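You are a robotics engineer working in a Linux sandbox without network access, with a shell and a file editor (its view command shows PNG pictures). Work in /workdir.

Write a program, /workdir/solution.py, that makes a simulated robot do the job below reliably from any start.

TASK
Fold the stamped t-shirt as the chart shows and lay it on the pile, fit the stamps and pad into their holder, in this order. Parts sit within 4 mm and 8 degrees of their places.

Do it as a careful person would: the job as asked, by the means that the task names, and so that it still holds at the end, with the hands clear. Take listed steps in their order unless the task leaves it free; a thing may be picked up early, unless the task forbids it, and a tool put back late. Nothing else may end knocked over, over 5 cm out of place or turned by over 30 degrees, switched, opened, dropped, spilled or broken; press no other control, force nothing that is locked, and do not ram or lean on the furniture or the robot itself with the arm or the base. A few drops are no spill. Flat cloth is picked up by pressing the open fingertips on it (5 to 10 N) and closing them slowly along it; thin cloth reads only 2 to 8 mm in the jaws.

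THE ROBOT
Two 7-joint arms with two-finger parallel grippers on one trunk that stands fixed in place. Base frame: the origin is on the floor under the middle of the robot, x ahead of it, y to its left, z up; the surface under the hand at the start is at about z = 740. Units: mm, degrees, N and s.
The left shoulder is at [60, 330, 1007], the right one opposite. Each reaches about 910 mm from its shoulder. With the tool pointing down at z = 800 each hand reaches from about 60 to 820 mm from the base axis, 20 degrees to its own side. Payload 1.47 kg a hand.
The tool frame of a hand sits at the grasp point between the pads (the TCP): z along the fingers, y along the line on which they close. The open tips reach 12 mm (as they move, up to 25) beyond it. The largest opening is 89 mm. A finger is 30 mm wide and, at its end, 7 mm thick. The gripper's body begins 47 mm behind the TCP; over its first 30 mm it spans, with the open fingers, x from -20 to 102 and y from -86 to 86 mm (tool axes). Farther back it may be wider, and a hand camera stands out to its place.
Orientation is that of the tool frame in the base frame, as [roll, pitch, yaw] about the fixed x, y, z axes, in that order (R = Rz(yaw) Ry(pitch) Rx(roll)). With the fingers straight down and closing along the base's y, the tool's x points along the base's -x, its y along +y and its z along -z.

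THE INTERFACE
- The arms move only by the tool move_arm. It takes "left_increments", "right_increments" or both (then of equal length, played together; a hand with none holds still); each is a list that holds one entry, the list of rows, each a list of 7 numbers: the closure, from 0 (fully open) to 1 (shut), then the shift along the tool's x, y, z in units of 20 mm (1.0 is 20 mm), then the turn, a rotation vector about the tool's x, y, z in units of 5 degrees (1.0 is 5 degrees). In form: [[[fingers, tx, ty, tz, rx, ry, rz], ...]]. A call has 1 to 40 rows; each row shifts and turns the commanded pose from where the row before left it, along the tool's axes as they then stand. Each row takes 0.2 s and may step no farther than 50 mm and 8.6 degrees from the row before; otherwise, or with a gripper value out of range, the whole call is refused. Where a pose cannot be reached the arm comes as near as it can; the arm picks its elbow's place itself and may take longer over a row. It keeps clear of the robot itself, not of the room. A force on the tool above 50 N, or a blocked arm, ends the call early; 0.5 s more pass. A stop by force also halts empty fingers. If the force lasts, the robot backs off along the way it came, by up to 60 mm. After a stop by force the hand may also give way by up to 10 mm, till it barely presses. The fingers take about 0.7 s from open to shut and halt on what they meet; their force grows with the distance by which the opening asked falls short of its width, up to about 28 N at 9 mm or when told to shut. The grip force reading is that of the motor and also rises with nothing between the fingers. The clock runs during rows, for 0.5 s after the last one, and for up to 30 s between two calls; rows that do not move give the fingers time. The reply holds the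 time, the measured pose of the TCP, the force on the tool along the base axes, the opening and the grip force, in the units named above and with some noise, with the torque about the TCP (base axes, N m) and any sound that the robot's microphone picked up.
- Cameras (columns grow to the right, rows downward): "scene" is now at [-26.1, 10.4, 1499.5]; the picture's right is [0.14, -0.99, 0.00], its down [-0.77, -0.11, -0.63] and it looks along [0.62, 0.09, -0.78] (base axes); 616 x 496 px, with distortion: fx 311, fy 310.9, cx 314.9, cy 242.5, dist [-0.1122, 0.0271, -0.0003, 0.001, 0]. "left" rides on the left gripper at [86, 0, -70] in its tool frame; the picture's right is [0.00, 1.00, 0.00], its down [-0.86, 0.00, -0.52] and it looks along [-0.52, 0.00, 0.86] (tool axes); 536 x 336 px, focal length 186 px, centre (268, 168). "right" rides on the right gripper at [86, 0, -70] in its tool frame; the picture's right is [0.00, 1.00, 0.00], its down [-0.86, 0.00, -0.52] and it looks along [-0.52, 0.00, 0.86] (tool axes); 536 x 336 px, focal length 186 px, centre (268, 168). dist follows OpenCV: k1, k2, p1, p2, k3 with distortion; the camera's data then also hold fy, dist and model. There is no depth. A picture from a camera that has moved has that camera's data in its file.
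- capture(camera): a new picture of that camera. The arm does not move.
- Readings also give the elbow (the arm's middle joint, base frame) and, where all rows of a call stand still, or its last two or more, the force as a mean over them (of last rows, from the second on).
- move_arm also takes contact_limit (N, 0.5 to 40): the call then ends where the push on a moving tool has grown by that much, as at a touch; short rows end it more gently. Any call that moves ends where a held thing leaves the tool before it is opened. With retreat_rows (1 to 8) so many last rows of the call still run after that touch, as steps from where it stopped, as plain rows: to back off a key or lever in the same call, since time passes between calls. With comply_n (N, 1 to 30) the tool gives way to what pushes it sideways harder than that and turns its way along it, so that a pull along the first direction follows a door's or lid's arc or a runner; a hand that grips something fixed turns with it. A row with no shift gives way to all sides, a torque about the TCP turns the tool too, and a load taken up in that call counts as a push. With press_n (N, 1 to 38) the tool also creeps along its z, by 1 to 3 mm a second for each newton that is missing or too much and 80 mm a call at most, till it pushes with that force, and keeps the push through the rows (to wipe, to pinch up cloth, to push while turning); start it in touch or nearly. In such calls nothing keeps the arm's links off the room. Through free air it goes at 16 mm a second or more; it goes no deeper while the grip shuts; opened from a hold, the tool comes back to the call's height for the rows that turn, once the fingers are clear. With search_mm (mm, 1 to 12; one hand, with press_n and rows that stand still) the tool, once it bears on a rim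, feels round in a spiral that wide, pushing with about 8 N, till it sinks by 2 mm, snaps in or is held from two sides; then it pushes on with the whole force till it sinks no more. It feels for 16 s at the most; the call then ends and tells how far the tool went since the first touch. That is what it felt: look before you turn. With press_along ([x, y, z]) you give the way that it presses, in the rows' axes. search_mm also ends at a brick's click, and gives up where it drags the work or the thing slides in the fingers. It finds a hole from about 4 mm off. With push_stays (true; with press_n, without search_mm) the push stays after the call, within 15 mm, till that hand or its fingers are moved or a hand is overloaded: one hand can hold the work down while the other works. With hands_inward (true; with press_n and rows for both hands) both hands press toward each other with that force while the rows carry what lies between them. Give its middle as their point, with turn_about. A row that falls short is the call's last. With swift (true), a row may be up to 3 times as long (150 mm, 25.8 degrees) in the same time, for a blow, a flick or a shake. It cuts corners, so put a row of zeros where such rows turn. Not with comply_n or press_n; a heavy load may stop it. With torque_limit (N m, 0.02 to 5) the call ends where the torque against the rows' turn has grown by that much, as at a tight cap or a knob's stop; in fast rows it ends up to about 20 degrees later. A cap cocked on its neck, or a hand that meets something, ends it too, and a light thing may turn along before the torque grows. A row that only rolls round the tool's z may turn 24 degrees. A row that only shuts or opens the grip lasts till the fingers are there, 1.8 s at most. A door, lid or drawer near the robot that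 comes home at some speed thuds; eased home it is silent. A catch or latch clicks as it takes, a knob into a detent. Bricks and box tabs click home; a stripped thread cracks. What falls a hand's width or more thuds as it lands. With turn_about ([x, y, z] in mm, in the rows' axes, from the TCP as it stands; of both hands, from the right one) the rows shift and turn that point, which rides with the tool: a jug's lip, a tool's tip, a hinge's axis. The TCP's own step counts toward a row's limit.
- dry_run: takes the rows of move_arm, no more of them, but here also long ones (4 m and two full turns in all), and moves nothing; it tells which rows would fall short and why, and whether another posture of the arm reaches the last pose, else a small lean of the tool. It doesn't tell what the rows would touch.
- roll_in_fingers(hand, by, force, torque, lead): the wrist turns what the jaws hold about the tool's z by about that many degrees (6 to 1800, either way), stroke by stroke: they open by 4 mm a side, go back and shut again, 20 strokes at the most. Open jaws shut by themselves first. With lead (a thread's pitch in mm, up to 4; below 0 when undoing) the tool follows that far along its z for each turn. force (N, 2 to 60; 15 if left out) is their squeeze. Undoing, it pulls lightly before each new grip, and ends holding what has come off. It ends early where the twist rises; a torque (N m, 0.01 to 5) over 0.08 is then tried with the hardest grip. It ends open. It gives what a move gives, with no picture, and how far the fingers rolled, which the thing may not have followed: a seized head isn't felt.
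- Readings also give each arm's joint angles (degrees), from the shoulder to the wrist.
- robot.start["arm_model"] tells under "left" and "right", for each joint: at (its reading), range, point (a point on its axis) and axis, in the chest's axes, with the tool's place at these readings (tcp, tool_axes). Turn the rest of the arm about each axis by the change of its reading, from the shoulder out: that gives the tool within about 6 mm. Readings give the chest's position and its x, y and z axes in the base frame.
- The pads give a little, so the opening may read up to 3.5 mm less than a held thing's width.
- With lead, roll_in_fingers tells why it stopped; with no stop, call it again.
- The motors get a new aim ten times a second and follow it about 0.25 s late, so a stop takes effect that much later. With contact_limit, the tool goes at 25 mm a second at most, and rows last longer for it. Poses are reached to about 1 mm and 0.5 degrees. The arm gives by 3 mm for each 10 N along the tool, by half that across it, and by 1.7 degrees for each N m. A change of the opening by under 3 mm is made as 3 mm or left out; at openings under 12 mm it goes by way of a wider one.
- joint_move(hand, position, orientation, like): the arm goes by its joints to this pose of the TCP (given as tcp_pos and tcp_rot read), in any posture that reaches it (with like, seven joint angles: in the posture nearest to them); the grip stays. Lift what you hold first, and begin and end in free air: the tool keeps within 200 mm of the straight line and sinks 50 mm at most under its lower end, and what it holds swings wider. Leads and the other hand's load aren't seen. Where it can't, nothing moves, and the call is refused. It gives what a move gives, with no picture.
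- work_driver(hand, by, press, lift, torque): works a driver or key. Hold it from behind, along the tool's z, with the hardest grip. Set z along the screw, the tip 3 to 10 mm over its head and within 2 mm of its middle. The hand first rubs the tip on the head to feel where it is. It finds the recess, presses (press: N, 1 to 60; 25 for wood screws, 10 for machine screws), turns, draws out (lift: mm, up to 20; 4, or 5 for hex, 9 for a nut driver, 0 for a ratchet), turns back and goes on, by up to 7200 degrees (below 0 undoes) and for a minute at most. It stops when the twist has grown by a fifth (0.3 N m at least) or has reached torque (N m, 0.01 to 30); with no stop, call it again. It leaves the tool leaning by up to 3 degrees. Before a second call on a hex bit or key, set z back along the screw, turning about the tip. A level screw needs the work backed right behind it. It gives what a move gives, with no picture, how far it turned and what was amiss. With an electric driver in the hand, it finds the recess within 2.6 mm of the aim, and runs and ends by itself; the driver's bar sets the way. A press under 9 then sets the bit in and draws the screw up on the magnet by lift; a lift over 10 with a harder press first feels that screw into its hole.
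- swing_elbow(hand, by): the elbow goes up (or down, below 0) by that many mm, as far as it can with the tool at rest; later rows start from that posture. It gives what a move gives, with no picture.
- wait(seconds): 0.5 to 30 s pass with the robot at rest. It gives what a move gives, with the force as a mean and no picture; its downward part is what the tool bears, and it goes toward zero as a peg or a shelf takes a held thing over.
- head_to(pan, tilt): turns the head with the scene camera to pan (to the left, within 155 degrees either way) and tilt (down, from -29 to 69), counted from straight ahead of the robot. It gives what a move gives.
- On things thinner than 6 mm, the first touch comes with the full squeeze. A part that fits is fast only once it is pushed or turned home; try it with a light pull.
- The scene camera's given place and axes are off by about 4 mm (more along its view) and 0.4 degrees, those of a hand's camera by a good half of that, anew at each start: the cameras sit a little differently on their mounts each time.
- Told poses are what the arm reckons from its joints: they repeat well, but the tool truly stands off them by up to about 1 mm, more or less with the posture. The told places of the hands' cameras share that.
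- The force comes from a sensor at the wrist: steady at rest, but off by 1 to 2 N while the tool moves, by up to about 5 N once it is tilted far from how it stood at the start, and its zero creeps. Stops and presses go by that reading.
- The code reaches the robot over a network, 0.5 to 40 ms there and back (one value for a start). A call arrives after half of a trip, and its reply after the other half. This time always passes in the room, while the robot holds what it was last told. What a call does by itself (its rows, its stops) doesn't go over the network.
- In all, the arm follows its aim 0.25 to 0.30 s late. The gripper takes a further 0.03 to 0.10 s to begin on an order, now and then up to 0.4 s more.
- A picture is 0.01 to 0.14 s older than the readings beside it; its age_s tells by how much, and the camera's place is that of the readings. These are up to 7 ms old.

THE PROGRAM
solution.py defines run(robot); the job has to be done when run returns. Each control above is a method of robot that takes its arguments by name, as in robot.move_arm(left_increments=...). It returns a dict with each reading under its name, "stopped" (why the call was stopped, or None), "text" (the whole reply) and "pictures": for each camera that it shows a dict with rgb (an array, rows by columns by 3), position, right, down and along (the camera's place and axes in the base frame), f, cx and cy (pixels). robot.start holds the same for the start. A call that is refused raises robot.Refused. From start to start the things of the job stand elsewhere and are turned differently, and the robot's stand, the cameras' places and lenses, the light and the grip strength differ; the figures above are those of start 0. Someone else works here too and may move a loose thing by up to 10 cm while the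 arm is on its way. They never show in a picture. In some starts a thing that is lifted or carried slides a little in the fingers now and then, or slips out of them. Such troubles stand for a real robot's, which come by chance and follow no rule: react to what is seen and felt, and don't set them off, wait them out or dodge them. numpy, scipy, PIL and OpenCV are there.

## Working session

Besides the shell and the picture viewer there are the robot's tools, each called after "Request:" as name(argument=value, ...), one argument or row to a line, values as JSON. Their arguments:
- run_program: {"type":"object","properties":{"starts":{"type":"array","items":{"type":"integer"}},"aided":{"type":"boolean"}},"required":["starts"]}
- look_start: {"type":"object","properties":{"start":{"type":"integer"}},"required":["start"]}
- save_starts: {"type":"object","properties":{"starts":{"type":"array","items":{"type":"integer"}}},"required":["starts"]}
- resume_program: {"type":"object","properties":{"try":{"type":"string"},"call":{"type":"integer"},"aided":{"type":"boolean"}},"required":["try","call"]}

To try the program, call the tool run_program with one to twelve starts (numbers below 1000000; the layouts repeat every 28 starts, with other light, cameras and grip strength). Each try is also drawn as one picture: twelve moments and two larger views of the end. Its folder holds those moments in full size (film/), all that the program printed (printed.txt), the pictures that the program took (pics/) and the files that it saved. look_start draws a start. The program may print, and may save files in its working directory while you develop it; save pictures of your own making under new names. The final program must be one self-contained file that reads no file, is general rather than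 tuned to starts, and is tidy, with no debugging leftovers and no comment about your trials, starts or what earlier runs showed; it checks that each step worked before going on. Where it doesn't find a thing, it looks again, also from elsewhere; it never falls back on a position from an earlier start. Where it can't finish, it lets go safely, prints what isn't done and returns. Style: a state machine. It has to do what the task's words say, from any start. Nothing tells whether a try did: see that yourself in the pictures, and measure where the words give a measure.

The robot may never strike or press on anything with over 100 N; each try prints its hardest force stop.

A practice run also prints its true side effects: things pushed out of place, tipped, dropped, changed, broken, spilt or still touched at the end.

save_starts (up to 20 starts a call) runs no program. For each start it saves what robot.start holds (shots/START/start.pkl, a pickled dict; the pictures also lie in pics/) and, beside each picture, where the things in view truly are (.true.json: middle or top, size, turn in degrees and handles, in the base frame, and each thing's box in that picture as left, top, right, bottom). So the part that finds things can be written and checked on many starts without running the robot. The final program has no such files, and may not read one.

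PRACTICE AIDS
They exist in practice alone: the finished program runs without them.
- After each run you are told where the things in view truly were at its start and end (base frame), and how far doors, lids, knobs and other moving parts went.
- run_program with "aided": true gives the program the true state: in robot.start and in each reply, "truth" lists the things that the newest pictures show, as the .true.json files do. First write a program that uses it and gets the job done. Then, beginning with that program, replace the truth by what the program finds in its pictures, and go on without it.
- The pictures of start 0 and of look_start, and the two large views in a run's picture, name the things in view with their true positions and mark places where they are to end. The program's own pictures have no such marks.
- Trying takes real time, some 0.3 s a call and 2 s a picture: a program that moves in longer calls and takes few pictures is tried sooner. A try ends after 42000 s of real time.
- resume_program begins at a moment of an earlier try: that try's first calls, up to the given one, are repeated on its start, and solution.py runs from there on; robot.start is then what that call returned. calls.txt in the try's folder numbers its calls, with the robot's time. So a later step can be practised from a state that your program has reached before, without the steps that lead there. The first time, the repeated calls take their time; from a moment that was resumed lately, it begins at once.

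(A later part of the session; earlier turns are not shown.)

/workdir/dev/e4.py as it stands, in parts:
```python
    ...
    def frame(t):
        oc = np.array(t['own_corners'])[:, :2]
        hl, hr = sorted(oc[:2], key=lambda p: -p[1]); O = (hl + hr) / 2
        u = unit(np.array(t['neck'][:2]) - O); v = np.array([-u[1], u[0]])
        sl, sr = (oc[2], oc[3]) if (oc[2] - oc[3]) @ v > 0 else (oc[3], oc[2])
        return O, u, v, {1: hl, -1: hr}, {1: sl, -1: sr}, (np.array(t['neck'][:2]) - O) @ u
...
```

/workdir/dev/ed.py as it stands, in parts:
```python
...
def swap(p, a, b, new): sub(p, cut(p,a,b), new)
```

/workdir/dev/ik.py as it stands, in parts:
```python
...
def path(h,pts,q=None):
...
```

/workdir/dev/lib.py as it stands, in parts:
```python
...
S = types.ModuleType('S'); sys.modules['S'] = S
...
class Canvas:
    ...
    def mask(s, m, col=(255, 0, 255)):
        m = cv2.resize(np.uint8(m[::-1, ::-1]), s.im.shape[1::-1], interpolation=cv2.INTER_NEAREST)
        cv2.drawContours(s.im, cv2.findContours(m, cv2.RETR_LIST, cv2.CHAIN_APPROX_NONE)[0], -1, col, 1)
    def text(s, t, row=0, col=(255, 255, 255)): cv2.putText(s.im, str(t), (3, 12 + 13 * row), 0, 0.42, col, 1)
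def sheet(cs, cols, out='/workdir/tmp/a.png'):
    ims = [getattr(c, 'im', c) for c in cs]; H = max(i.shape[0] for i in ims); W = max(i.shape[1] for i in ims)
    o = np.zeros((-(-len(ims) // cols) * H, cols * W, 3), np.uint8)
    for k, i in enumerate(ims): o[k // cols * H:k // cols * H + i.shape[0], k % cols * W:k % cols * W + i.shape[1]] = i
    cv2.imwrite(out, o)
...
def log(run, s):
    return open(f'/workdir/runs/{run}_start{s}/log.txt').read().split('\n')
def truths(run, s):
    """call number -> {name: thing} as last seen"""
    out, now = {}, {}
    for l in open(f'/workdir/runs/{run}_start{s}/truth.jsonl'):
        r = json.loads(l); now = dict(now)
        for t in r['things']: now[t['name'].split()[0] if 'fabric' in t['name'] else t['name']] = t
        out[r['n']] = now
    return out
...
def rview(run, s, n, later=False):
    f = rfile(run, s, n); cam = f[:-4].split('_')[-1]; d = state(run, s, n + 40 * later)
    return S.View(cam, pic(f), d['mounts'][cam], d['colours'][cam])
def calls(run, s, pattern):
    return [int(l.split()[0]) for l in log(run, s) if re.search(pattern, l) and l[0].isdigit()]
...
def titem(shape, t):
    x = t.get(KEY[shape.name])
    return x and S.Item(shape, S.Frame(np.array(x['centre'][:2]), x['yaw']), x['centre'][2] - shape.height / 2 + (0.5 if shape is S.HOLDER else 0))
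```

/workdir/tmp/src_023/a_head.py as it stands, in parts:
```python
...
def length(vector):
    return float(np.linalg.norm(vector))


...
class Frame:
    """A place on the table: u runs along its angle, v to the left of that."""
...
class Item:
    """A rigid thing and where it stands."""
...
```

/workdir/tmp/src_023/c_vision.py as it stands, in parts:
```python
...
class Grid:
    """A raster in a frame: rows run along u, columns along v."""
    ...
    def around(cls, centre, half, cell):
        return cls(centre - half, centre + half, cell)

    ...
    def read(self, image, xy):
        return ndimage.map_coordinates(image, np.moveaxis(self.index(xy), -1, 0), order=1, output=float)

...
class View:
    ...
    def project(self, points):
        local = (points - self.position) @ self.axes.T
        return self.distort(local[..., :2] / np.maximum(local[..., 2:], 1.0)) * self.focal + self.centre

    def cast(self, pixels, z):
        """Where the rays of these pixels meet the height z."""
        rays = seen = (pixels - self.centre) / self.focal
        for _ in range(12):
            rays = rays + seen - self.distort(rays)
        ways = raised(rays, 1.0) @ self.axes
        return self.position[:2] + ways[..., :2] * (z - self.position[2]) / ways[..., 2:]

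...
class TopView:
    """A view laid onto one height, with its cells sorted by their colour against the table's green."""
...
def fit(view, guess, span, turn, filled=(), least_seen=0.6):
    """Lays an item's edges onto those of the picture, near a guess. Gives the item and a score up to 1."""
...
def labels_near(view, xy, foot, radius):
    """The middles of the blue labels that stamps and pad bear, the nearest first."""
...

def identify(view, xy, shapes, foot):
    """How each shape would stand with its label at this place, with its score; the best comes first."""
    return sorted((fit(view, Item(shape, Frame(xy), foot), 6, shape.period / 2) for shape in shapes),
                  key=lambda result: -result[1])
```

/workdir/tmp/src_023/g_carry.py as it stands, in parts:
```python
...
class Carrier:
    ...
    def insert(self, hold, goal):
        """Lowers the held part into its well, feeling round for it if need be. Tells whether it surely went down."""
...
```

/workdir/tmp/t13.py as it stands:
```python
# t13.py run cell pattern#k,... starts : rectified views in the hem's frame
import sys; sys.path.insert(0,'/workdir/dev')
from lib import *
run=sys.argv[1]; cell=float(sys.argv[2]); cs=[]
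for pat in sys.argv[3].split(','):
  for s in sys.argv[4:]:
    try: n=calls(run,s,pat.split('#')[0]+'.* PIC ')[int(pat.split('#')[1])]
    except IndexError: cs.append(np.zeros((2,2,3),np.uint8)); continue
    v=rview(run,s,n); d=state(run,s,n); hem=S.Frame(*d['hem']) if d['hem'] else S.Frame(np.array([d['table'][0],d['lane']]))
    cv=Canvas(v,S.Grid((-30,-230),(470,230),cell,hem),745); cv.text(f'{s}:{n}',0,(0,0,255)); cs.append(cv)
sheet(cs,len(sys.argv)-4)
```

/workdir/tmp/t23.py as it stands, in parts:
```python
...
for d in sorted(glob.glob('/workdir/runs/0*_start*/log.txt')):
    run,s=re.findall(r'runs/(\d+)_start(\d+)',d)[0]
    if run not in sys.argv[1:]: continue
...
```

View /workdir/tmp/a.png

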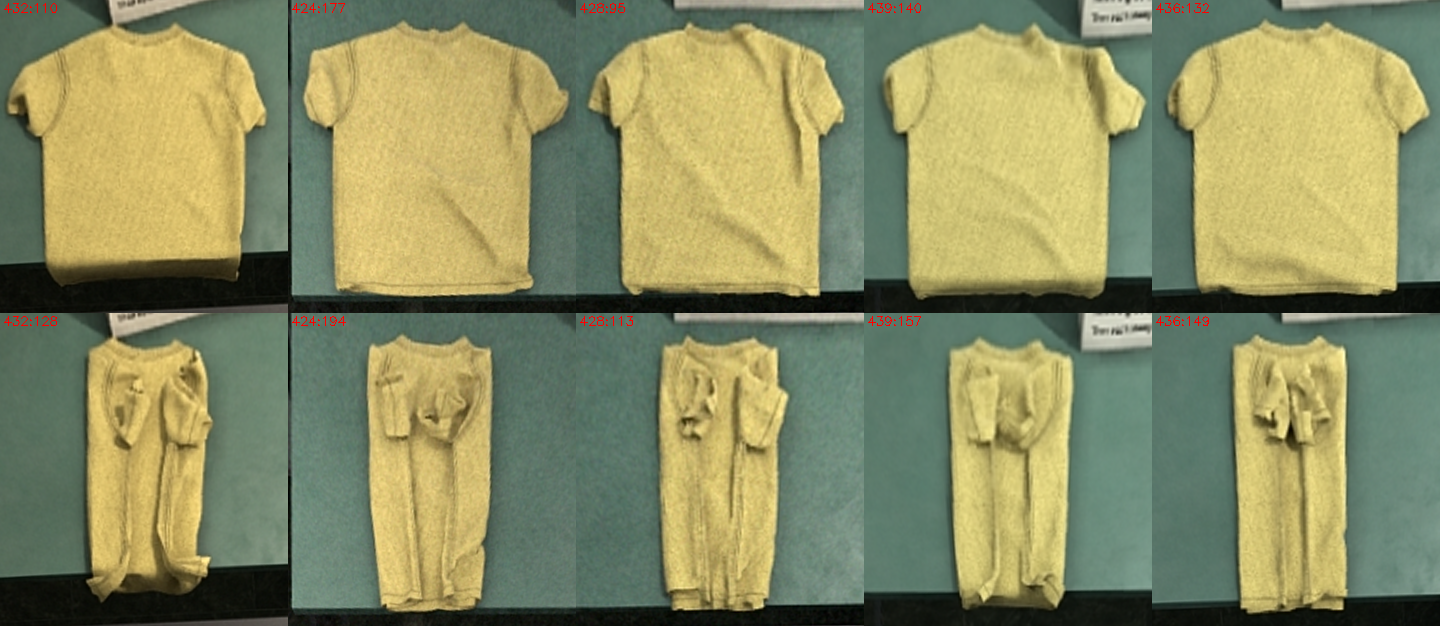

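```bash
cd /workdir && diff <(sed -n '/def fold_line/,/^@/p;/^EDGE_HOLD/p;/def edge_pinches/,/def stack/p' tmp/src_022/h_fold.py) <(sed -n '/def fold_line/,/^@/p;/^EDGE_HOLD/p;/def edge_pinches/,/def stack/p' src/h_fold.py) | cut -c1-170; for d in runs/022_start* runs/023_start*; do f=$(grep -m1 'survey (' $d/log.txt | sed -E 's/.*\(\[([0-9]+),.*/\1/'); c=$(awk '/== FOLD_HEM/{f=1} f' $d/log.txt | grep -m1 centred | awk '{print $3}'); echo "${d#runs/} front $f $c $(grep -E 'pinch<.*fold_hem 10' $d/log.txt | sed -E 's/.* 10 t[0-9]+ R[0-9]+//; s/ j\[[^]]*\]//g' | tr -d '\n' | cut -c1-150)"; done
```

```text
1c1
< EDGE_HOLD, EDGE_LEAN = 62.0, 9.0
---
> EDGE_HOLD, EDGE_LEAN = 65.0, 9.0
4c4
<     return 82 + 0.028 * along
---
>     return 86 + 0.028 * along
14,21c14,23
<         """Brings the hem of the strip up to the collar."""
<         strip = cloth.centred(self.hem, (self.hidden + 25, self.hidden + 50, 340, 370))
<         near, far = cloth.ends(strip, 55)
<         near = near if self.hidden < 15 else 0
<         pinches = self.pinch(self.edge_pinches(strip.shifted((max(near, self.hidden - 15), 0)), 40), height=15)
<         radius = (near + far) / 2 - 11 - np.mean([strip.local(pinch.point)[0] for pinch in pinches.values()])
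<         self.arms.move({hand: pinch.turned_over(strip.u, radius, 18, 12) for hand, pinch in pinches.items()}, step=40)
<         self.release(HANDS, strip.u)
---
>         """Brings the hem of the strip up to the collar, or first onto the table if it hangs. Tells whether it is up."""
>         hidden, far = self.hidden, cloth.ends(self.hem, 55)[1]
>         strip = cloth.centred(self.hem, (hidden + 25, hidden + 50, far - 85, far - 55))
>         near = cloth.ends(strip, 55)[0] if hidden < 15 else 0
>         pinches = self.edge_pinches(strip.shifted((max(near, hidden - 15), 0)), 40)
>         if hidden > 32:
>             self.turn_over(pinches, strip.u, lambda _: hidden / 2 + 12, 18, 6)
>             self.hem = strip.shifted((hidden + 10, 0))
>             return False
>         self.turn_over(pinches, strip.u, lambda point: (near + far) / 2 - 11 - strip.local(point)[0], 18, 12)
22a25
>         return True
022_start396 front 300 (294.9,-79.6,2.3)  l[308, -16, 770] o2.4 F[-1, 0, 7] r[314, -142, 769] o2.0 F[-2, 0, 8] 
022_start398 front 340 (340.7,-51.1,-1.5)  l[359, 11, 770] o2.7 F[-2, 0, 8] r[356, -116, 769] o2.3 F[-2, -1, 6] 
022_start400 front 204 (199.8,4.5,-1.4)  l[217, 67, 769] o2.2 F[-3, 2, 10] r[213, -59, 770] o3.3 F[-2, 0, 6] 
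022_start402 front 300 (296.4,-49.5,-2.0)  l[314, 13, 769] o2.9 F[-2, 1, 7] r[309, -114, 770] o2.9 F[-2, -1, 8] 
022_start403 front 352 (345.7,-54.0,-2.2)  l[365, 8, 769] o3.5 F[-2, 0, 8] r[361, -118, 769] o2.9 F[-1, 0, 6] 
022_start404 front 256 (182.2,8.4,-1.9)  l[268, 70, 770] o2.9 F[-2, 0, 5] r[264, -58, 769] o1.3 F[-2, 0, 6] 
022_start405 front 340 (339.9,-57.9,1.2)  l[354, 6, 769] o1.9 F[-2, 1, 7] r[357, -122, 769] o2.3 F[-2, 0, 7] 
022_start409 front 352 (348.8,-54.3,-1.3)  l[364, 8, 770] o2.8 F[-2, 1, 7] r[361, -118, 770] o3.1 F[-1, -1, 6] 
022_start413 front 204 (180.0,64.7,-2.8)  l[217, 126, 769] o2.8 F[-2, -1, 6] r[211, 0, 770] o2.8 F[-1, 0, 7] 
022_start414 front 300  
022_start416 front 300 (298.3,-93.9,-0.3)  l[315, -32, 770] o2.8 F[-2, 1, 8] r[314, -157, 770] o2.8 F[-1, 0, 6] 
022_start417 front 300 (300.1,-62.5,2.6)  l[312, 2, 769] o2.4 F[-2, 1, 8] r[317, -125, 769] o3.2 F[-2, 0, 6] 
023_start421 front 256 (254.6,5.3,-0.3)  l[267, 70, 770] o2.0 F[-2, 1, 8] r[267, -61, 769] o2.0 F[-2, -1, 8] 
023_start422 front 352 (334.1,-62.8,-0.4)  l[362, 3, 770] o2.3 F[-1, 0, 5] r[362, -129, 769] o2.3 F[-2, 0, 8] 
023_start424 front 300 (297.4,-73.1,0.5)  l[310, -7, 769] o2.3 F[-2, 0, 9] r[311, -139, 769] o0.0 F[-1, 0, 4]  l[322, -6, 769] o3.2 F[-2, 1, 7] r[321, -139, 770] o0.0 F[0, 0, 1]  l[325, -6, 7
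023_start425 front 300 (293.1,-58.0,0.7)  l[310, 7, 769] o2.4 F[-1, 2, 8] r[311, -124, 770] o2.9 F[-1, 1, 6] 
023_start428 front 196 (194.6,8.7,-1.4)  l[211, 76, 771] o0.0 F[0, 0, 0] r[209, -57, 770] o2.0 F[-1, -2, 7]  l[223, 76, 771] o0.0 F[0, 0, 0] r[218, -58, 771] o1.7 F[0, 0, 3]  l[229, 73, 769]
023_start432 front 256 (188.9,10.4,-3.6)  l[271, 71, 770] o2.8 F[-1, 1, 4] r[262, -60, 770] o3.2 F[-1, 0, 5]  l[319, 74, 772] o0.0 F[-1, 0, 2] r[306, -58, 771] o3.2 F[-1, 0, 4]  l[327, 65, 77
023_start434 front 308 (305.2,-50.9,0.4)  l[318, 14, 769] o2.4 F[0, 1, 6] r[319, -116, 770] o1.6 F[-2, -1, 9] 
023_start436 front 248 (234.1,9.4,-0.9)  l[259, 75, 768] o0.0 F[-2, 0, 6] r[257, -58, 773] o1.9 F[0, 0, 1]  l[261, 73, 769] o1.9 F[-2, 1, 7] r[257, -60, 773] o1.7 F[0, -1, 4] 
023_start438 front 304 (308.9,-56.5,0.8)  l[317, 9, 769] o2.0 F[-2, 2, 8] r[318, -122, 770] o3.1 F[-2, 0, 6] 
023_start439 front 356 (322.1,-0.1,-0.7)  l[367, 66, 770] o3.6 F[-2, 0, 6] r[366, -67, 771] o4.3 F[-1, 0, 5]  l[394, 66, 771] o4.3 F[-1, 1, 6] r[393, -67, 774] o0.0 F[0, 0, 2]  l[412, 66, 769
023_start443 front 304 (252.5,-61.3,2.0)  l[311, 5, 770] o2.9 F[-2, 0, 7] r[317, -126, 773] o6.1 F[-2, 0, 5]  l[346, 14, 770] o1.6 F[-1, 1, 5] r[348, -118, 768] o1.6 F[-1, -1, 7] 
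023_start446 front 248  
```

```bash
cd /workdir && python3 tmp/t13.py 023 1.6 'fold_hem#0,fold_hem#1,look_closely<stack#0' 432 439 443 422 436 && echo ok; for d in runs/022_start* runs/023_start*; do echo "${d#runs/} $(grep -E 'pinch<stack<stack.* 10 t' $d/log.txt | sed -E 's/.* 10 t[0-9]+ R[0-9]+//; s/ j\[[^]]*\]//g' | tr -d '\n' | cut -c1-150)"; done | grep 'l\['
```

```text
ok
022_start396  l[537, -5, 774] o8.0 F[-2, 0, 8] r[543, -131, 773] o7.1 F[-2, 1, 8] 
022_start398  l[587, 3, 774] o7.1 F[-2, 0, 8] r[583, -121, 773] o8.8 F[-3, 0, 8] 
022_start400  l[444, 60, 773] o6.7 F[-2, 0, 8] r[442, -64, 774] o7.8 F[-3, 1, 8] 
022_start402  l[541, -2, 774] o7.6 F[-2, 1, 8] r[538, -125, 773] o7.6 F[-3, 1, 8] 
022_start403  l[591, -4, 773] o7.5 F[-2, 0, 9] r[585, -128, 773] o7.5 F[-2, 1, 8] 
022_start404  l[415, 65, 773] o6.4 F[-3, -1, 7] r[411, -60, 776] o8.0 F[-2, 0, 9] 
022_start405  l[577, 9, 774] o7.6 F[-3, 1, 9] r[584, -113, 772] o8.0 F[-2, 0, 8] 
022_start409  l[599, 3, 773] o8.8 F[-1, 0, 8] r[599, -121, 774] o8.4 F[-2, 1, 9] 
022_start413  l[432, 109, 773] o8.4 F[-2, -1, 10] r[430, -18, 774] o7.6 F[-2, 0, 8] 
022_start416  l[538, -34, 774] o8.1 F[-2, 0, 8] r[545, -158, 773] o8.1 F[-1, 0, 7] 
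022_start417  l[541, 10, 774] o7.2 F[-2, -1, 8] r[546, -112, 772] o9.2 F[-2, 0, 8] 
023_start421  l[494, 72, 773] o7.7 F[-3, 0, 9] r[493, -59, 774] o7.1 F[-3, 0, 9] 
023_start422  l[575, 4, 773] o7.0 F[-2, 0, 8] r[571, -127, 774] o7.4 F[-2, 1, 9] 
023_start425  l[527, 9, 773] o7.2 F[0, -1, 8] r[530, -121, 773] o6.7 F[-2, 0, 8] 
023_start434  l[536, 14, 774] o7.2 F[-1, -1, 7] r[539, -116, 775] o7.2 F[-3, 0, 9] 
023_start436  l[462, 67, 774] o6.5 F[-3, 0, 9] r[466, -65, 774] o7.9 F[-1, 0, 7] 
023_start438  l[544, 10, 773] o7.5 F[-2, 0, 9] r[549, -120, 773] o7.1 F[-3, 0, 9] 
023_start443  l[474, 10, 773] o7.7 F[-2, 0, 7] r[478, -120, 773] o8.3 F[-3, 0, 9] 
```

View /workdir/tmp/a.png

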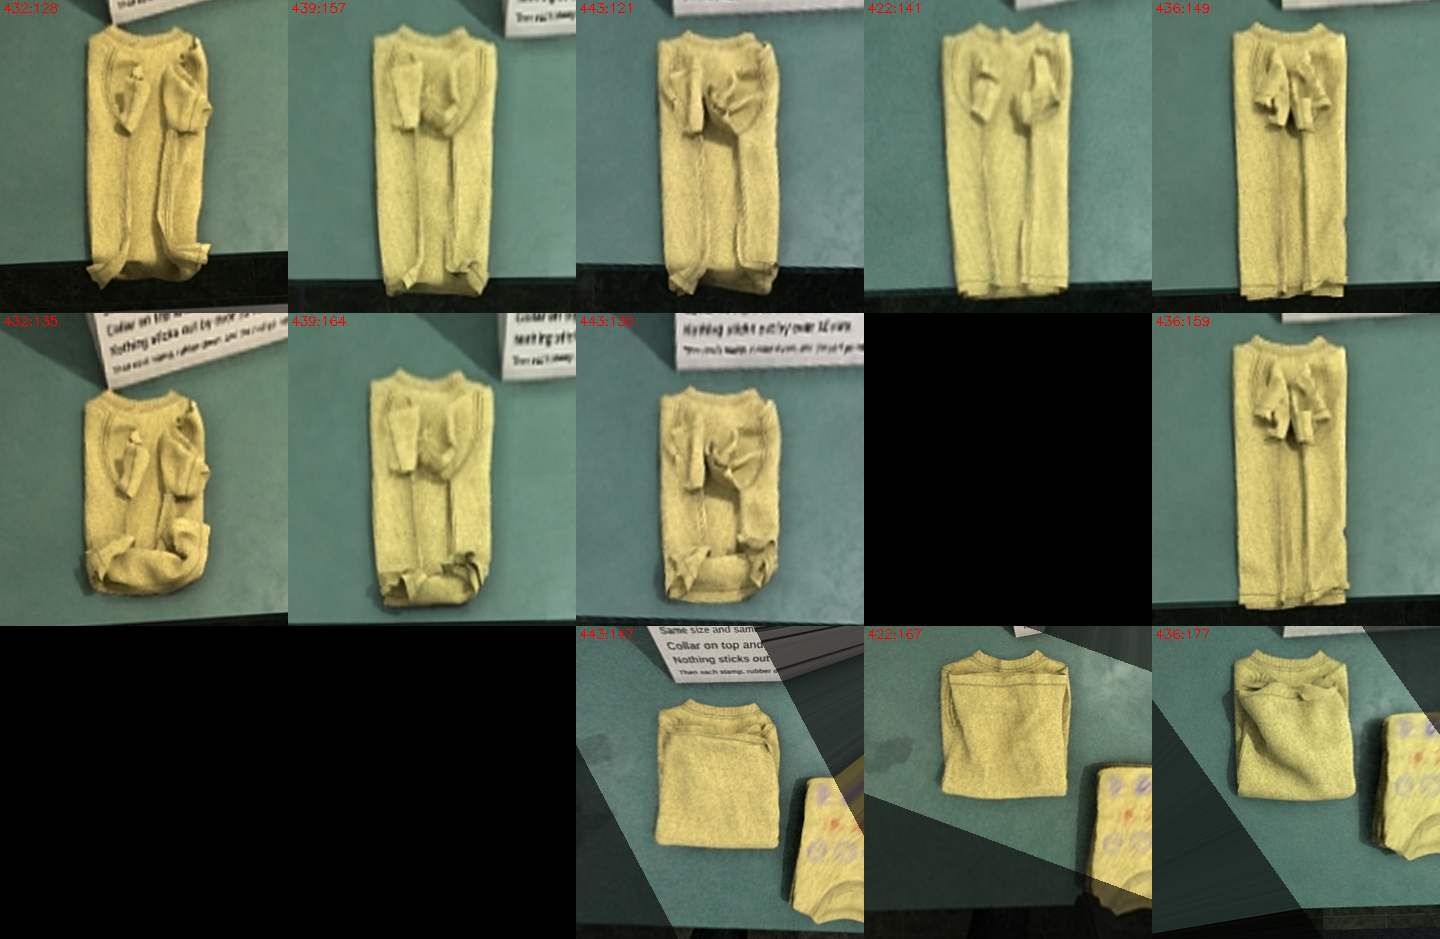

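```bash
cd /workdir
awk '/== CLEAR/{k++} k>=5' runs/023_start446/log.txt | grep -v 'travel<rest' | sed -E 's/ t[0-9]+ R[0-9]+//; s/ j\[[^]]*\]//g' | cut -c1-170 | head -60
```

```text
== CLEAR call 79 t 116
  .. plan ('hexagon(365.8,149.3,-9.8)', 'hexagon(436.0,392.0,-9.8)', 'left', 0.0, 0)
80 travel<approach<carry<carry_to_any 7 l[359, 105, 834] o57.1 F[0, 0, 0] 
81 sight<approach<carry<carry_to_any PIC left [[553, -209, 741], [529, -146, 741], [513, -107, 745], [590, -282, 741]] neck [555, -86, 741] top 813.0
  .. sight hexagon(364.5,145.7,-10.2)
82 carry<carry_to_any<set_aside<clear 3 l[365, 145, 797] o57.1 F[0, 0, 0] 
83 carry<carry_to_any<set_aside<clear 1 l[364, 146, 775] o57.1 F[0, 0, 0] 
84 grip<carry<carry_to_any<set_aside 1 l[364, 146, 775] o38.9 F[0, 0, 0] 
85 skim<carry<carry_to_any<set_aside 13 l[435, 393, 784] o38.9 F[0, 0, 0] 
86 lower<carry<carry_to_any<set_aside 2 l[436, 392, 784] o38.9 F[0, 0, 0] 
87 lower<carry<carry_to_any<set_aside 4 l[436, 392, 775] o38.9 F[0, 0, 0] STOP stopped in row 4 (left hand): the force on the tool changed by as much as was asked; the c
  .. lower 0.2
88 grip<carry<carry_to_any<set_aside 1 l[436, 392, 775] o47.2 F[0, 0, 0] 
89 lift_off<carry<carry_to_any<set_aside 3 l[436, 392, 810] o47.2 F[0, 0, 0] 
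90 carry<carry_to_any<set_aside<clear 2 l[428, 348, 835] o88.8 F[0, 0, 0] 
91 sight<carry<carry_to_any<set_aside PIC left [[553, -209, 741], [529, -146, 741], [513, -107, 745], [590, -282, 741]] neck [555, -86, 741] top 813.0
  .. sight hexagon(436.1,391.5,-9.6)
== CLEAR call 91 t 134
  .. plan ('round(311.1,291.3,-25.7)', 'round(292.0,312.0,-25.7)', 'left', 0.0, 0)
92 travel<approach<carry<carry_to_any 5 l[291, 250, 834] o57.8 F[0, 0, 0] 
93 sight<approach<carry<carry_to_any PIC left [[553, -209, 741], [529, -146, 741], [513, -107, 745], [590, -282, 741]] neck [555, -86, 741] top 813.0
!! TROUBLE the round stamp is not where it was
94 let_go 2 l[292, 251, 874] o57.8 F[0, 0, 0] r[170, -730, 904] o88.8 F[0, 0, 0] 
95 let_go 3 l[292, 251, 874] o60.7 F[0, 0, 0] r[170, -730, 904] o60.1 F[0, 0, 0] 
== CLEAR call 95 t 141
96 travel<close_view<labels_about<likely_spots 4 l[307, 279, 966] o88.8 F[0, 0, 0] 
97 close_view<labels_about<likely_spots<find_parts PIC left [[553, -209, 741], [529, -146, 741], [513, -107, 745], [590, -282, 741]] neck [555, -86, 741] top 813.0
98 travel<close_view<find_parts<find_lost 4 l[343, 189, 859] o88.8 F[0, 0, 0] 
99 close_view<find_parts<find_lost<clear PIC left [[553, -209, 741], [529, -146, 741], [513, -107, 745], [590, -282, 741]] neck [555, -86, 741] top 813.0
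  .. name_part oblong(357.8,232.6,-12.9)
100 travel<close_view<find_parts<find_lost 5 l[463, 288, 861] o88.8 F[0, 0, 0] 
101 close_view<find_parts<find_lost<clear PIC left [[553, -209, 741], [529, -146, 741], [513, -107, 745], [590, -282, 741]] neck [555, -86, 741] top 813.0
102 travel<close_view<find_parts<find_lost 3 l[484, 319, 860] o88.8 F[0, 0, 0] 
103 close_view<find_parts<find_lost<clear PIC left [[553, -209, 741], [529, -146, 741], [513, -107, 745], [590, -282, 741]] neck [555, -86, 741] top 813.0
104 travel<close_view<find_parts<find_lost 8 l[98, 203, 844] o88.8 F[0, 0, 0] 
105 close_view<find_parts<find_lost<clear PIC left [[553, -209, 741], [529, -146, 741], [513, -107, 745], [590, -282, 741]] neck [555, -86, 741] top 813.0
  .. name_part None
107 look_toward<overview<likely_spots<find_parts head_to 
108 look_toward<overview<likely_spots<find_parts PIC scene [[553, -209, 741], [529, -146, 741], [513, -107, 745], [590, -282, 741]] neck [555, -86, 741] top 813.0
109 travel<close_view<find_parts<find_lost 10 l[526, 309, 860] o88.8 F[0, 0, 0] 
110 close_view<find_parts<find_lost<clear PIC left [[553, -209, 741], [529, -146, 741], [513, -107, 745], [590, -282, 741]] neck [555, -86, 741] top 813.0
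111 travel<close_view<find_parts<find_lost 4 l[459, 360, 860] o88.8 F[0, 0, 0] 
112 close_view<find_parts<find_lost<clear PIC left [[553, -209, 741], [529, -146, 741], [513, -107, 745], [590, -282, 741]] neck [555, -86, 741] top 813.0
  .. name_part hexagon(436.0,391.1,-9.4)
113 travel<close_view<find_parts<find_lost 5 l[308, 250, 860] o88.8 F[0, 0, 0] 
114 close_view<find_parts<find_lost<clear PIC left [[553, -209, 741], [529, -146, 741], [513, -107, 745], [590, -282, 741]] neck [555, -86, 741] top 813.0
  .. name_part round(311.1,288.0,-29.8)
  .. plan ('oblong(357.8,232.6,-12.9)', 'oblong(420.0,312.0,-12.9)', 'left', 0.0, 0)
115 travel<approach<carry<carry_to_any 4 l[348, 190, 834] o46.5 F[0, 0, 0] 
116 sight<approach<carry<carry_to_any PIC left [[553, -209, 741], [529, -146, 741], [513, -107, 745], [590, -282, 741]] neck [555, -86, 741] top 813.0
  .. sight oblong(358.3,232.5,-13.1)
117 carry<carry_to_any<set_aside<clear 4 l[359, 232, 797] o46.5 F[0, 0, 0] 
118 carry<carry_to_any<set_aside<clear 1 l[358, 232, 775] o46.5 F[0, 0, 0] 
119 grip<carry<carry_to_any<set_aside 1 l[358, 232, 775] o28.1 F[0, 0, 0] 
120 skim<carry<carry_to_any<set_aside 5 l[420, 312, 784] o28.1 F[0, 0, 0] 
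121 lower<carry<carry_to_any<set_aside 2 l[420, 312, 784] o28.1 F[0, 0, 0] 
122 lower<carry<carry_to_any<set_aside 4 l[420, 312, 775] o28.1 F[0, 0, 1] STOP stopped in row 4 (left hand): the force on the tool changed by as much as was asked; the c
  .. lower -0.4
123 grip<carry<carry_to_any<set_aside 1 l[420, 312, 775] o36.0 F[0, 0, 0] 
124 lift_off<carry<carry_to_any<set_aside 3 l[420, 312, 810] o36.0 F[0, 0, 0] 
```

```bash
cd /workdir && cat > tmp/t24.py <<'EOF'
import sys; sys.path.insert(0,'/workdir/dev')
from lib import *
run,s=sys.argv[1:3]; xy=np.array(list(map(float,sys.argv[3].split(',')))); cs=[]
for n in map(int,sys.argv[4:]):
    v=rview(run,s,n); L=S.labels_near(v,xy,740,20)
    print(n,[l.round() for l in L],[(i.shape.name[:5],round(sc,2),i.frame.origin.round()) for i,sc in S.identify(v,L[0] if L else xy,S.PARTS,740)])
    g=S.Grid.around(xy,60,0.4); cv=Canvas(v,g,768); t=S.TopView(v,g,766); cv.mask(t.cloth); cv.text(n); cs.append(cv)
    print('   blue',g.read(t.blue,xy[None]).round(2),'red',g.read(t.red,xy[None]).round(2),'light',g.read(t.light,xy[None]).round(2))
sheet(cs,4)
EOF
grep -n -B1 'round stamp is not' runs/023_start446/log.txt | grep PIC | cut -c1-40; python3 tmp/t24.py 023 446 312,290 93 114 $(grep -B1 'round stamp is not' runs/023_start446/log.txt | grep PIC | awk '{print $1}' | sed -n '2,3p')
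```

```text
127-93 sight<approach<carry<carry_to_any
174-128 sight<approach<carry<carry_to_an
198-147 sight<approach<carry<carry_to_an
231-172 sight<approach<carry<carry_to_an
262-196 sight<approach<carry<carry_to_an
293-220 sight<approach<carry<carry_to_an
93 [array([310., 287.])] [('hexag', np.float64(0.45), array([310., 288.])), ('round', np.float64(0.44), array([310., 289.])), ('squar', np.float64(0.32), array([308., 289.])), ('oblon', np.float64(0.3), array([307., 281.])), ('ink p', np.float64(0.17), array([317., 281.]))]
   blue [-0.11] red [0.37] light [1.23]
114 [array([311., 287.])] [('round', np.float64(0.5), array([311., 288.])), ('hexag', np.float64(0.49), array([311., 288.])), ('squar', np.float64(0.35), array([309., 288.])), ('oblon', np.float64(0.31), array([303., 288.])), ('ink p', np.float64(0.17), array([318., 281.]))]
   blue [-0.08] red [0.4] light [1.35]
128 [array([312., 293.])] [('hexag', np.float64(0.44), array([312., 292.])), ('round', np.float64(0.43), array([312., 292.])), ('squar', np.float64(0.32), array([315., 291.])), ('oblon', np.float64(0.31), array([315., 299.])), ('ink p', np.float64(0.16), array([316., 293.]))]
   blue [-0.04] red [0.41] light [1.12]
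147 [array([311., 286.])] [('hexag', np.float64(0.43), array([311., 287.])), ('round', np.float64(0.41), array([311., 288.])), ('squar', np.float64(0.32), array([309., 287.])), ('oblon', np.float64(0.3), array([311., 279.])), ('ink p', np.float64(0.15), array([310., 279.]))]
   blue [-0.03] red [0.42] light [1.22]
```

View /workdir/tmp/a.png

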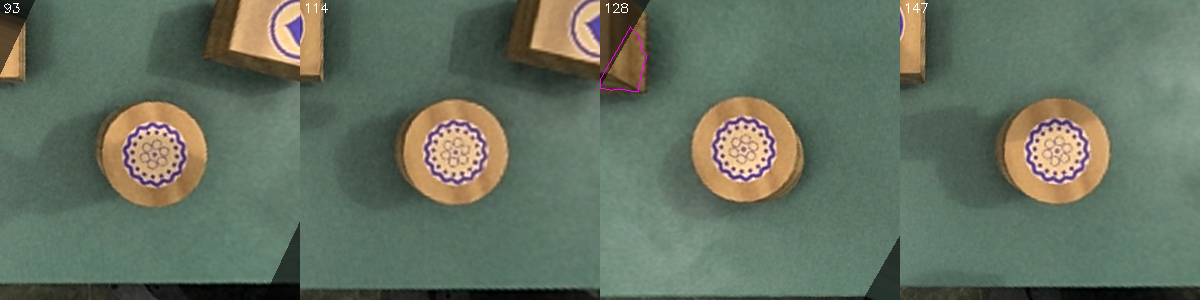

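```bash
cd /workdir && nproc && cat > tmp/t25.py <<'EOF'
# shape scores against scale, on all part pictures with truth
import sys; sys.path.insert(0,'/workdir/dev')
from lib import *
from multiprocessing import Pool
from dataclasses import replace
cv2.setNumThreads(1)
SC=(0.93,0.965,1.0,1.035,1.07)
def one(a):
    run,s,n=a; out=[]
    try: v=rview(run,s,n)
    except Exception: return out
    T=truths(run,s); t=T[max(k for k in T if k<=n)]
    if v.camera=='scene': return out
    for sh in (S.ROUND,S.HEXAGON):
        it=titem(sh,t)
        if not it or abs(it.foot-740)>1.5 or S.length(it.top-v.position)>200: continue
        p=v.project(it.top)
        if not (120<p[0]<416 and 40<p[1]<160): continue
        L=S.labels_near(v,it.frame.origin,740,12)
        if not L: continue
        sc=[[S.fit(v,S.Item(replace(o,outline=o.outline*k),S.Frame(L[0]),740),6,(o is not S.ROUND)*o.period/2)[1] for k in SC] for o in (S.ROUND,S.HEXAGON)]
        out.append((run,s,n,v.camera,sh.name,np.array(sc)))
    return out
jobs=[]
for d in sorted(glob.glob('/workdir/runs/02[23]_start*/log.txt')):
    run,s=re.findall(r'runs/(\d+)_start(\d+)',d)[0]
    jobs+=[(run,s,n) for n in calls(run,s,'(sight<|close_view<find_parts).* PIC')]
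with Pool(os.cpu_count()) as p: R=sum(p.map(one,jobs),[])
pickle.dump(R,open('/workdir/tmp/t25.pkl','wb'))
import collections
G=collections.defaultdict(list)
for run,s,n,cam,name,sc in R:
    k=int(name!='round stamp'); G[(s,cam)].append((SC[sc[k].argmax()],sc[k,2]-sc[1-k,2],sc[k].max()-sc[1-k].max(),sc[k,::2].max()-sc[1-k,::2].max(),sc[k,1:4].max()-sc[1-k,1:4].max()))
for k,g in G.items(): g=np.array(g); print(k,len(g),'scale',g[:,0].mean().round(3),'min margins now/5/3wide/3narrow',g[:,1:].min(axis=0).round(2))
EOF
time python3 tmp/t25.py | cut -c1-130
```

```text
2
('396', 'right') 4 scale 0.991 min margins now/5/3wide/3narrow [0.07 0.07 0.07 0.07]
('396', 'left') 6 scale 0.971 min margins now/5/3wide/3narrow [0.04 0.08 0.04 0.08]
('398', 'left') 7 scale 1.04 min margins now/5/3wide/3narrow [-0.    0.05  0.03  0.05]
('400', 'left') 4 scale 1.0 min margins now/5/3wide/3narrow [0.05 0.05 0.05 0.05]
('402', 'left') 3 scale 1.023 min margins now/5/3wide/3narrow [0.03 0.04 0.03 0.05]
('402', 'right') 3 scale 0.965 min margins now/5/3wide/3narrow [0.06 0.08 0.06 0.08]
('403', 'left') 9 scale 0.988 min margins now/5/3wide/3narrow [0.04 0.05 0.04 0.05]
('404', 'left') 10 scale 1.014 min margins now/5/3wide/3narrow [0.04 0.05 0.04 0.05]
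('405', 'right') 3 scale 0.965 min margins now/5/3wide/3narrow [0.04 0.09 0.04 0.09]
('405', 'left') 5 scale 1.0 min margins now/5/3wide/3narrow [0.06 0.06 0.06 0.06]
('409', 'left') 13 scale 0.997 min margins now/5/3wide/3narrow [0.08 0.08 0.08 0.08]
('413', 'left') 6 scale 0.994 min margins now/5/3wide/3narrow [0.04 0.04 0.04 0.04]
('414', 'right') 3 scale 0.965 min margins now/5/3wide/3narrow [0.06 0.07 0.06 0.07]
('414', 'left') 2 scale 1.0 min margins now/5/3wide/3narrow [0.06 0.06 0.06 0.06]
('416', 'right') 4 scale 0.965 min margins now/5/3wide/3narrow [0.02 0.05 0.02 0.05]
('416', 'left') 8 scale 0.961 min margins now/5/3wide/3narrow [-0.02  0.05  0.02  0.03]
('417', 'right') 9 scale 1.0 min margins now/5/3wide/3narrow [0.06 0.06 0.06 0.06]
('417', 'left') 3 scale 1.0 min margins now/5/3wide/3narrow [0.07 0.05 0.07 0.05]
('421', 'left') 7 scale 1.005 min margins now/5/3wide/3narrow [0.05 0.04 0.05 0.04]
('422', 'left') 10 scale 0.996 min margins now/5/3wide/3narrow [0.06 0.06 0.06 0.06]
('424', 'right') 2 scale 0.982 min margins now/5/3wide/3narrow [0.06 0.07 0.06 0.07]
('424', 'left') 4 scale 1.0 min margins now/5/3wide/3narrow [0.09 0.09 0.09 0.09]
('425', 'left') 4 scale 1.0 min margins now/5/3wide/3narrow [0.06 0.06 0.06 0.06]
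('425', 'right') 3 scale 0.965 min margins now/5/3wide/3narrow [0.06 0.1  0.06 0.1 ]
('428', 'left') 4 scale 1.009 min margins now/5/3wide/3narrow [0.03 0.04 0.03 0.04]
('432', 'left') 6 scale 1.023 min margins now/5/3wide/3narrow [0.05 0.06 0.05 0.06]
('434', 'right') 2 scale 1.0 min margins now/5/3wide/3narrow [0.09 0.09 0.09 0.09]
('434', 'left') 8 scale 1.035 min margins now/5/3wide/3narrow [0.04 0.1  0.04 0.1 ]
('436', 'left') 10 scale 1.032 min margins now/5/3wide/3narrow [0.03 0.07 0.04 0.07]
('438', 'left') 8 scale 0.987 min margins now/5/3wide/3narrow [0.06 0.05 0.06 0.05]
('439', 'left') 6 scale 1.017 min margins now/5/3wide/3narrow [0.05 0.07 0.05 0.07]
('439', 'right') 1 scale 1.0 min margins now/5/3wide/3narrow [0.07 0.06 0.07 0.06]
('443', 'left') 4 scale 1.018 min margins now/5/3wide/3narrow [0.04 0.06 0.04 0.06]
('443', 'right') 1 scale 1.0 min margins now/5/3wide/3narrow [0.08 0.06 0.08 0.06]
('446', 'left') 30 scale 1.04 min margins now/5/3wide/3narrow [-0.03  0.06  0.05  0.06]
real	1m7.814s
user	1m52.213s
sys	0m13.161s
```

```bash
cd /workdir && cat > tmp/e8.py <<'EOF'
import sys; sys.path.insert(0,'/workdir/dev')
from ed import *
swap('c_vision.py', 'def identify(', None, '''def sized_score(view, item):
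    """How well a part fits if it may seem a little larger or smaller, as it does to a camera whose height is off."""
    return max(fit(view, replace(item, shape=replace(item.shape, outline=scale * item.shape.outline)), 1, 0)[1]
               for scale in np.linspace(0.94, 1.06, 5))


def identify(view, xy, shapes, foot):
    """How each shape would stand with its label at this place, with its score; the best comes first."""
    items = [fit(view, Item(shape, Frame(xy), foot), 6, shape.period / 2)[0] for shape in shapes]
    return sorted(((item, sized_score(view, item)) for item in items), key=lambda result: -result[1])


''')
EOF
python3 tmp/e8.py; python3 tmp/t24.py 023 446 312,290 93 114 128 147 | grep -v blue | sed 's/np.float64//g; s/array//g' | cut -c1-200
cat > tmp/t26.py <<'EOF'
# identify() on all part pictures with truth: margins, scores; and on non-parts
import sys; sys.path.insert(0,'/workdir/dev')
from lib import *
from multiprocessing import Pool
cv2.setNumThreads(1)
def one(a):
    run,s,n=a; out=[]
    try: v=rview(run,s,n)
    except Exception: return out
    T=truths(run,s); t=T[max(k for k in T if k<=n)]
    if v.camera=='scene': return out
    its=[i for i in (titem(sh,t) for sh in S.PARTS) if i]
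    aim=v.cast(np.array([268.,110.]),766)
    for L in S.labels_near(v,aim,740,50)[:1]:
        it=min(its,key=lambda i:S.length(i.frame.origin-L)); true=it.shape.name if S.length(it.frame.origin-L)<12 else None
        if true and abs(it.foot-740)>1.5: continue
        t0=time.time(); r=S.identify(v,L,S.PARTS,740); out.append((run,s,n,true,[(i.shape.name,round(float(sc),2)) for i,sc in r],time.time()-t0))
    return out
jobs=[]
for d in sorted(glob.glob('/workdir/runs/02[23]_start*/log.txt')):
    run,s=re.findall(r'runs/(\d+)_start(\d+)',d)[0]
    jobs+=[(run,s,n) for n in calls(run,s,'(sight<|close_view<find_parts).* PIC')]
with Pool(2) as p: R=sum(p.map(one,jobs),[])
print(len(R),'time',np.mean([r[5] for r in R]).round(2))
for sh in [p.name for p in S.PARTS]:
    g=[(dict(r[4])[sh],dict(r[4])[sh]-max(v for k,v in r[4] if k!=sh),r[1],r[2]) for r in R if r[3]==sh]
    print(sh,len(g),'low scores',sorted(g)[:3],'low margins',[(round(x[1],2),*x[2:]) for x in sorted(g,key=lambda x:x[1])[:3]])
print('non-parts',sorted(((r[4][0][1],r[4][0][0],r[1],r[2]) for r in R if not r[3]),reverse=True)[:12])
EOF
time python3 tmp/t26.py | cut -c1-420
```

```text
93 [([310., 287.])] [('round', (0.59), ([310., 289.])), ('hexag', (0.49), ([310., 288.])), ('squar', (0.33), ([308., 289.])), ('oblon', (0.31), ([307., 281.])), ('ink p', (0.2), ([317., 281.]))]
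114 [([311., 287.])] [('round', (0.6), ([311., 288.])), ('hexag', (0.53), ([311., 288.])), ('squar', (0.36), ([309., 288.])), ('oblon', (0.31), ([303., 288.])), ('ink p', (0.22), ([318., 281.]))]
128 [([312., 293.])] [('round', (0.58), ([312., 292.])), ('hexag', (0.49), ([312., 292.])), ('squar', (0.33), ([315., 291.])), ('oblon', (0.31), ([315., 299.])), ('ink p', (0.17), ([316., 293.]))]
147 [([311., 286.])] [('round', (0.59), ([311., 288.])), ('hexag', (0.47), ([311., 287.])), ('squar', (0.32), ([309., 287.])), ('oblon', (0.3), ([311., 279.])), ('ink p', (0.18), ([310., 279.]))]
468 time 1.45
square stamp 77 low scores [(0.44, 0.15000000000000002, '416', 58), (0.48, 0.16999999999999998, '396', 85), (0.49, 0.13, '422', 302)] low margins [(0.13, '422', 302), (0.13, '405', 73), (0.14, '416', 304)]
round stamp 77 low scores [(0.51, 0.06, '404', 273), (0.52, 0.06, '404', 78), (0.52, 0.07, '398', 62)] low margins [(0.04, '428', 26), (0.05, '400', 26), (0.05, '405', 27)]
hexagon stamp 91 low scores [(0.48, 0.02999999999999997, '402', 340), (0.48, 0.04999999999999999, '416', 169), (0.49, 0.04999999999999999, '416', 368)] low margins [(0.03, '402', 340), (0.04, '413', 218), (0.04, '404', 56)]
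oblong stamp 95 low scores [(0.46, 0.11000000000000004, '424', 127), (0.46, 0.15000000000000002, '416', 73), (0.46, 0.17000000000000004, '416', 84)] low margins [(0.09, '404', 26), (0.11, '424', 127), (0.12, '432', 26)]
ink pad 115 low scores [(0.37, 0.08999999999999997, '402', 305), (0.38, 0.06, '416', 154), (0.38, 0.07, '416', 108)] low margins [(0.06, '416', 154), (0.07, '416', 98), (0.07, '416', 108)]
non-parts [(0.33, 'oblong stamp', '416', 123), (0.28, 'oblong stamp', '416', 137), (0.27, 'square stamp', '446', 184), (0.24, 'square stamp', '446', 161), (0.23, 'square stamp', '446', 178), (0.23, 'square stamp', '446', 105), (0.22, 'oblong stamp', '416', 146), (0.22, 'oblong stamp', '416', 106), (0.22, 'ink pad', '446', 159), (0.21, 'oblong stamp', '416', 152), (0.21, 'ink pad', '446', 212), (0.21, 'ink pad', '446'
real	6m3.284s
user	10m2.142s
sys	1m26.507s
```

```bash
cd /workdir && for s in 421 422 425 434 436 438 443; do echo "$s: $(awk '/== FIT/{f=1} f' runs/023_start$s/log.txt | grep -E '\.\. (lower|plan|feel_seat)|TROUBLE' | sed -E "s/  .. plan \('([a-z]+).*'(left|right)'.*/| \1 \2/; s/  .. lower //; s/  .. feel_seat \('([a-z]+)[a-z ]*', (T|F)[a-z]*, ([0-9.]+|np.float64\([0-9.]+\))\)/\2\3/; s/np.float64//" | tr '\n' ' ' | cut -c1-900)"; done
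```

```text
421: | round left 0.3 | square left -0.2 | ink left 9.5 0.3 | hexagon left 3.6 3.7 3.4 3.5 3.4 3.2 3.1 3.3 3.0 2.9 2.7 2.8 3.1 2.9 | oblong left 0.0 T(748.3) T(748.3) T(748.4) T(748.3) T(748.4) T(748.4) 
422: | round left 17.6 17.6 8.9 | hexagon left 0.0 | ink left 0.4 | oblong left -0.5 | square left -0.1 T(748.1) T(748.1) T(748.2) T(748.0) T(748.0) T(748.1) 
425: | square left -0.6 | round left 0.1 | ink left 9.6 9.8 9.8 9.9 9.5 9.4 9.6 9.8 9.5 9.6 9.7 9.6 9.8 9.6 | oblong left 0.6 | hexagon right 0.2 F(753.1) | ink left 13.6 13.8 13.4 13.4 13.6 13.6 13.8 14.0 13.4 4.7 T(748.2) T(747.9) T(747.8) T(747.6) T(748.0) T(748.1) 
434: | square left 16.4 16.4 16.4 16.0 16.1 16.1 15.5 15.1 15.8 15.9 15.6 13.9 15.7 15.4 !! TROUBLE the square stamp is not where it was   .. plan None | ink right -0.6 | oblong left 0.1 | round left 0.2 | hexagon left 1.2 F(757.5) | square left 4.6 4.6 4.3 4.5 4.2 4.6 4.3 4.3 4.2 4.4 4.1 4.3 3.9 4.1 | ink left 9.7 9.8 9.5 9.5 9.6 9.5 9.4 9.6 8.2 9.5 9.7 9.4 9.6 9.5 T(748.4) F(757.6) | ink left 10.3 12.6 5.3 5.1 11.0 14.1 14.3 14.3 12.5 12.7 14.3 14.5 14.3 5.1 T(748.2) T(748.5) T(748.6) T(748.6) T(748.6) T(748.5) 
436: | ink left 1.0 | hexagon left 9.2 9.0 9.1 0.0 | square left 2.6 2.6 2.6 2.4 | round left -0.4 | oblong left 0.0 T(748.4) T(748.4) T(748.6) T(748.5) T(748.3) 
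438: | ink left 0.7 | round left 0.3 | square left 0.3 | oblong left 0.5 | hexagon left -0.9 T(748.5) T(748.6) T(748.6) T(748.5) T(748.6) 
443: | ink left 12.7 3.5 | round left 0.8 | hexagon left 0.1 | oblong left -0.2 | square left -0.2 T(747.4) T(747.6) T(747.5) T(747.5) T(747.6) T(747.5) 
```

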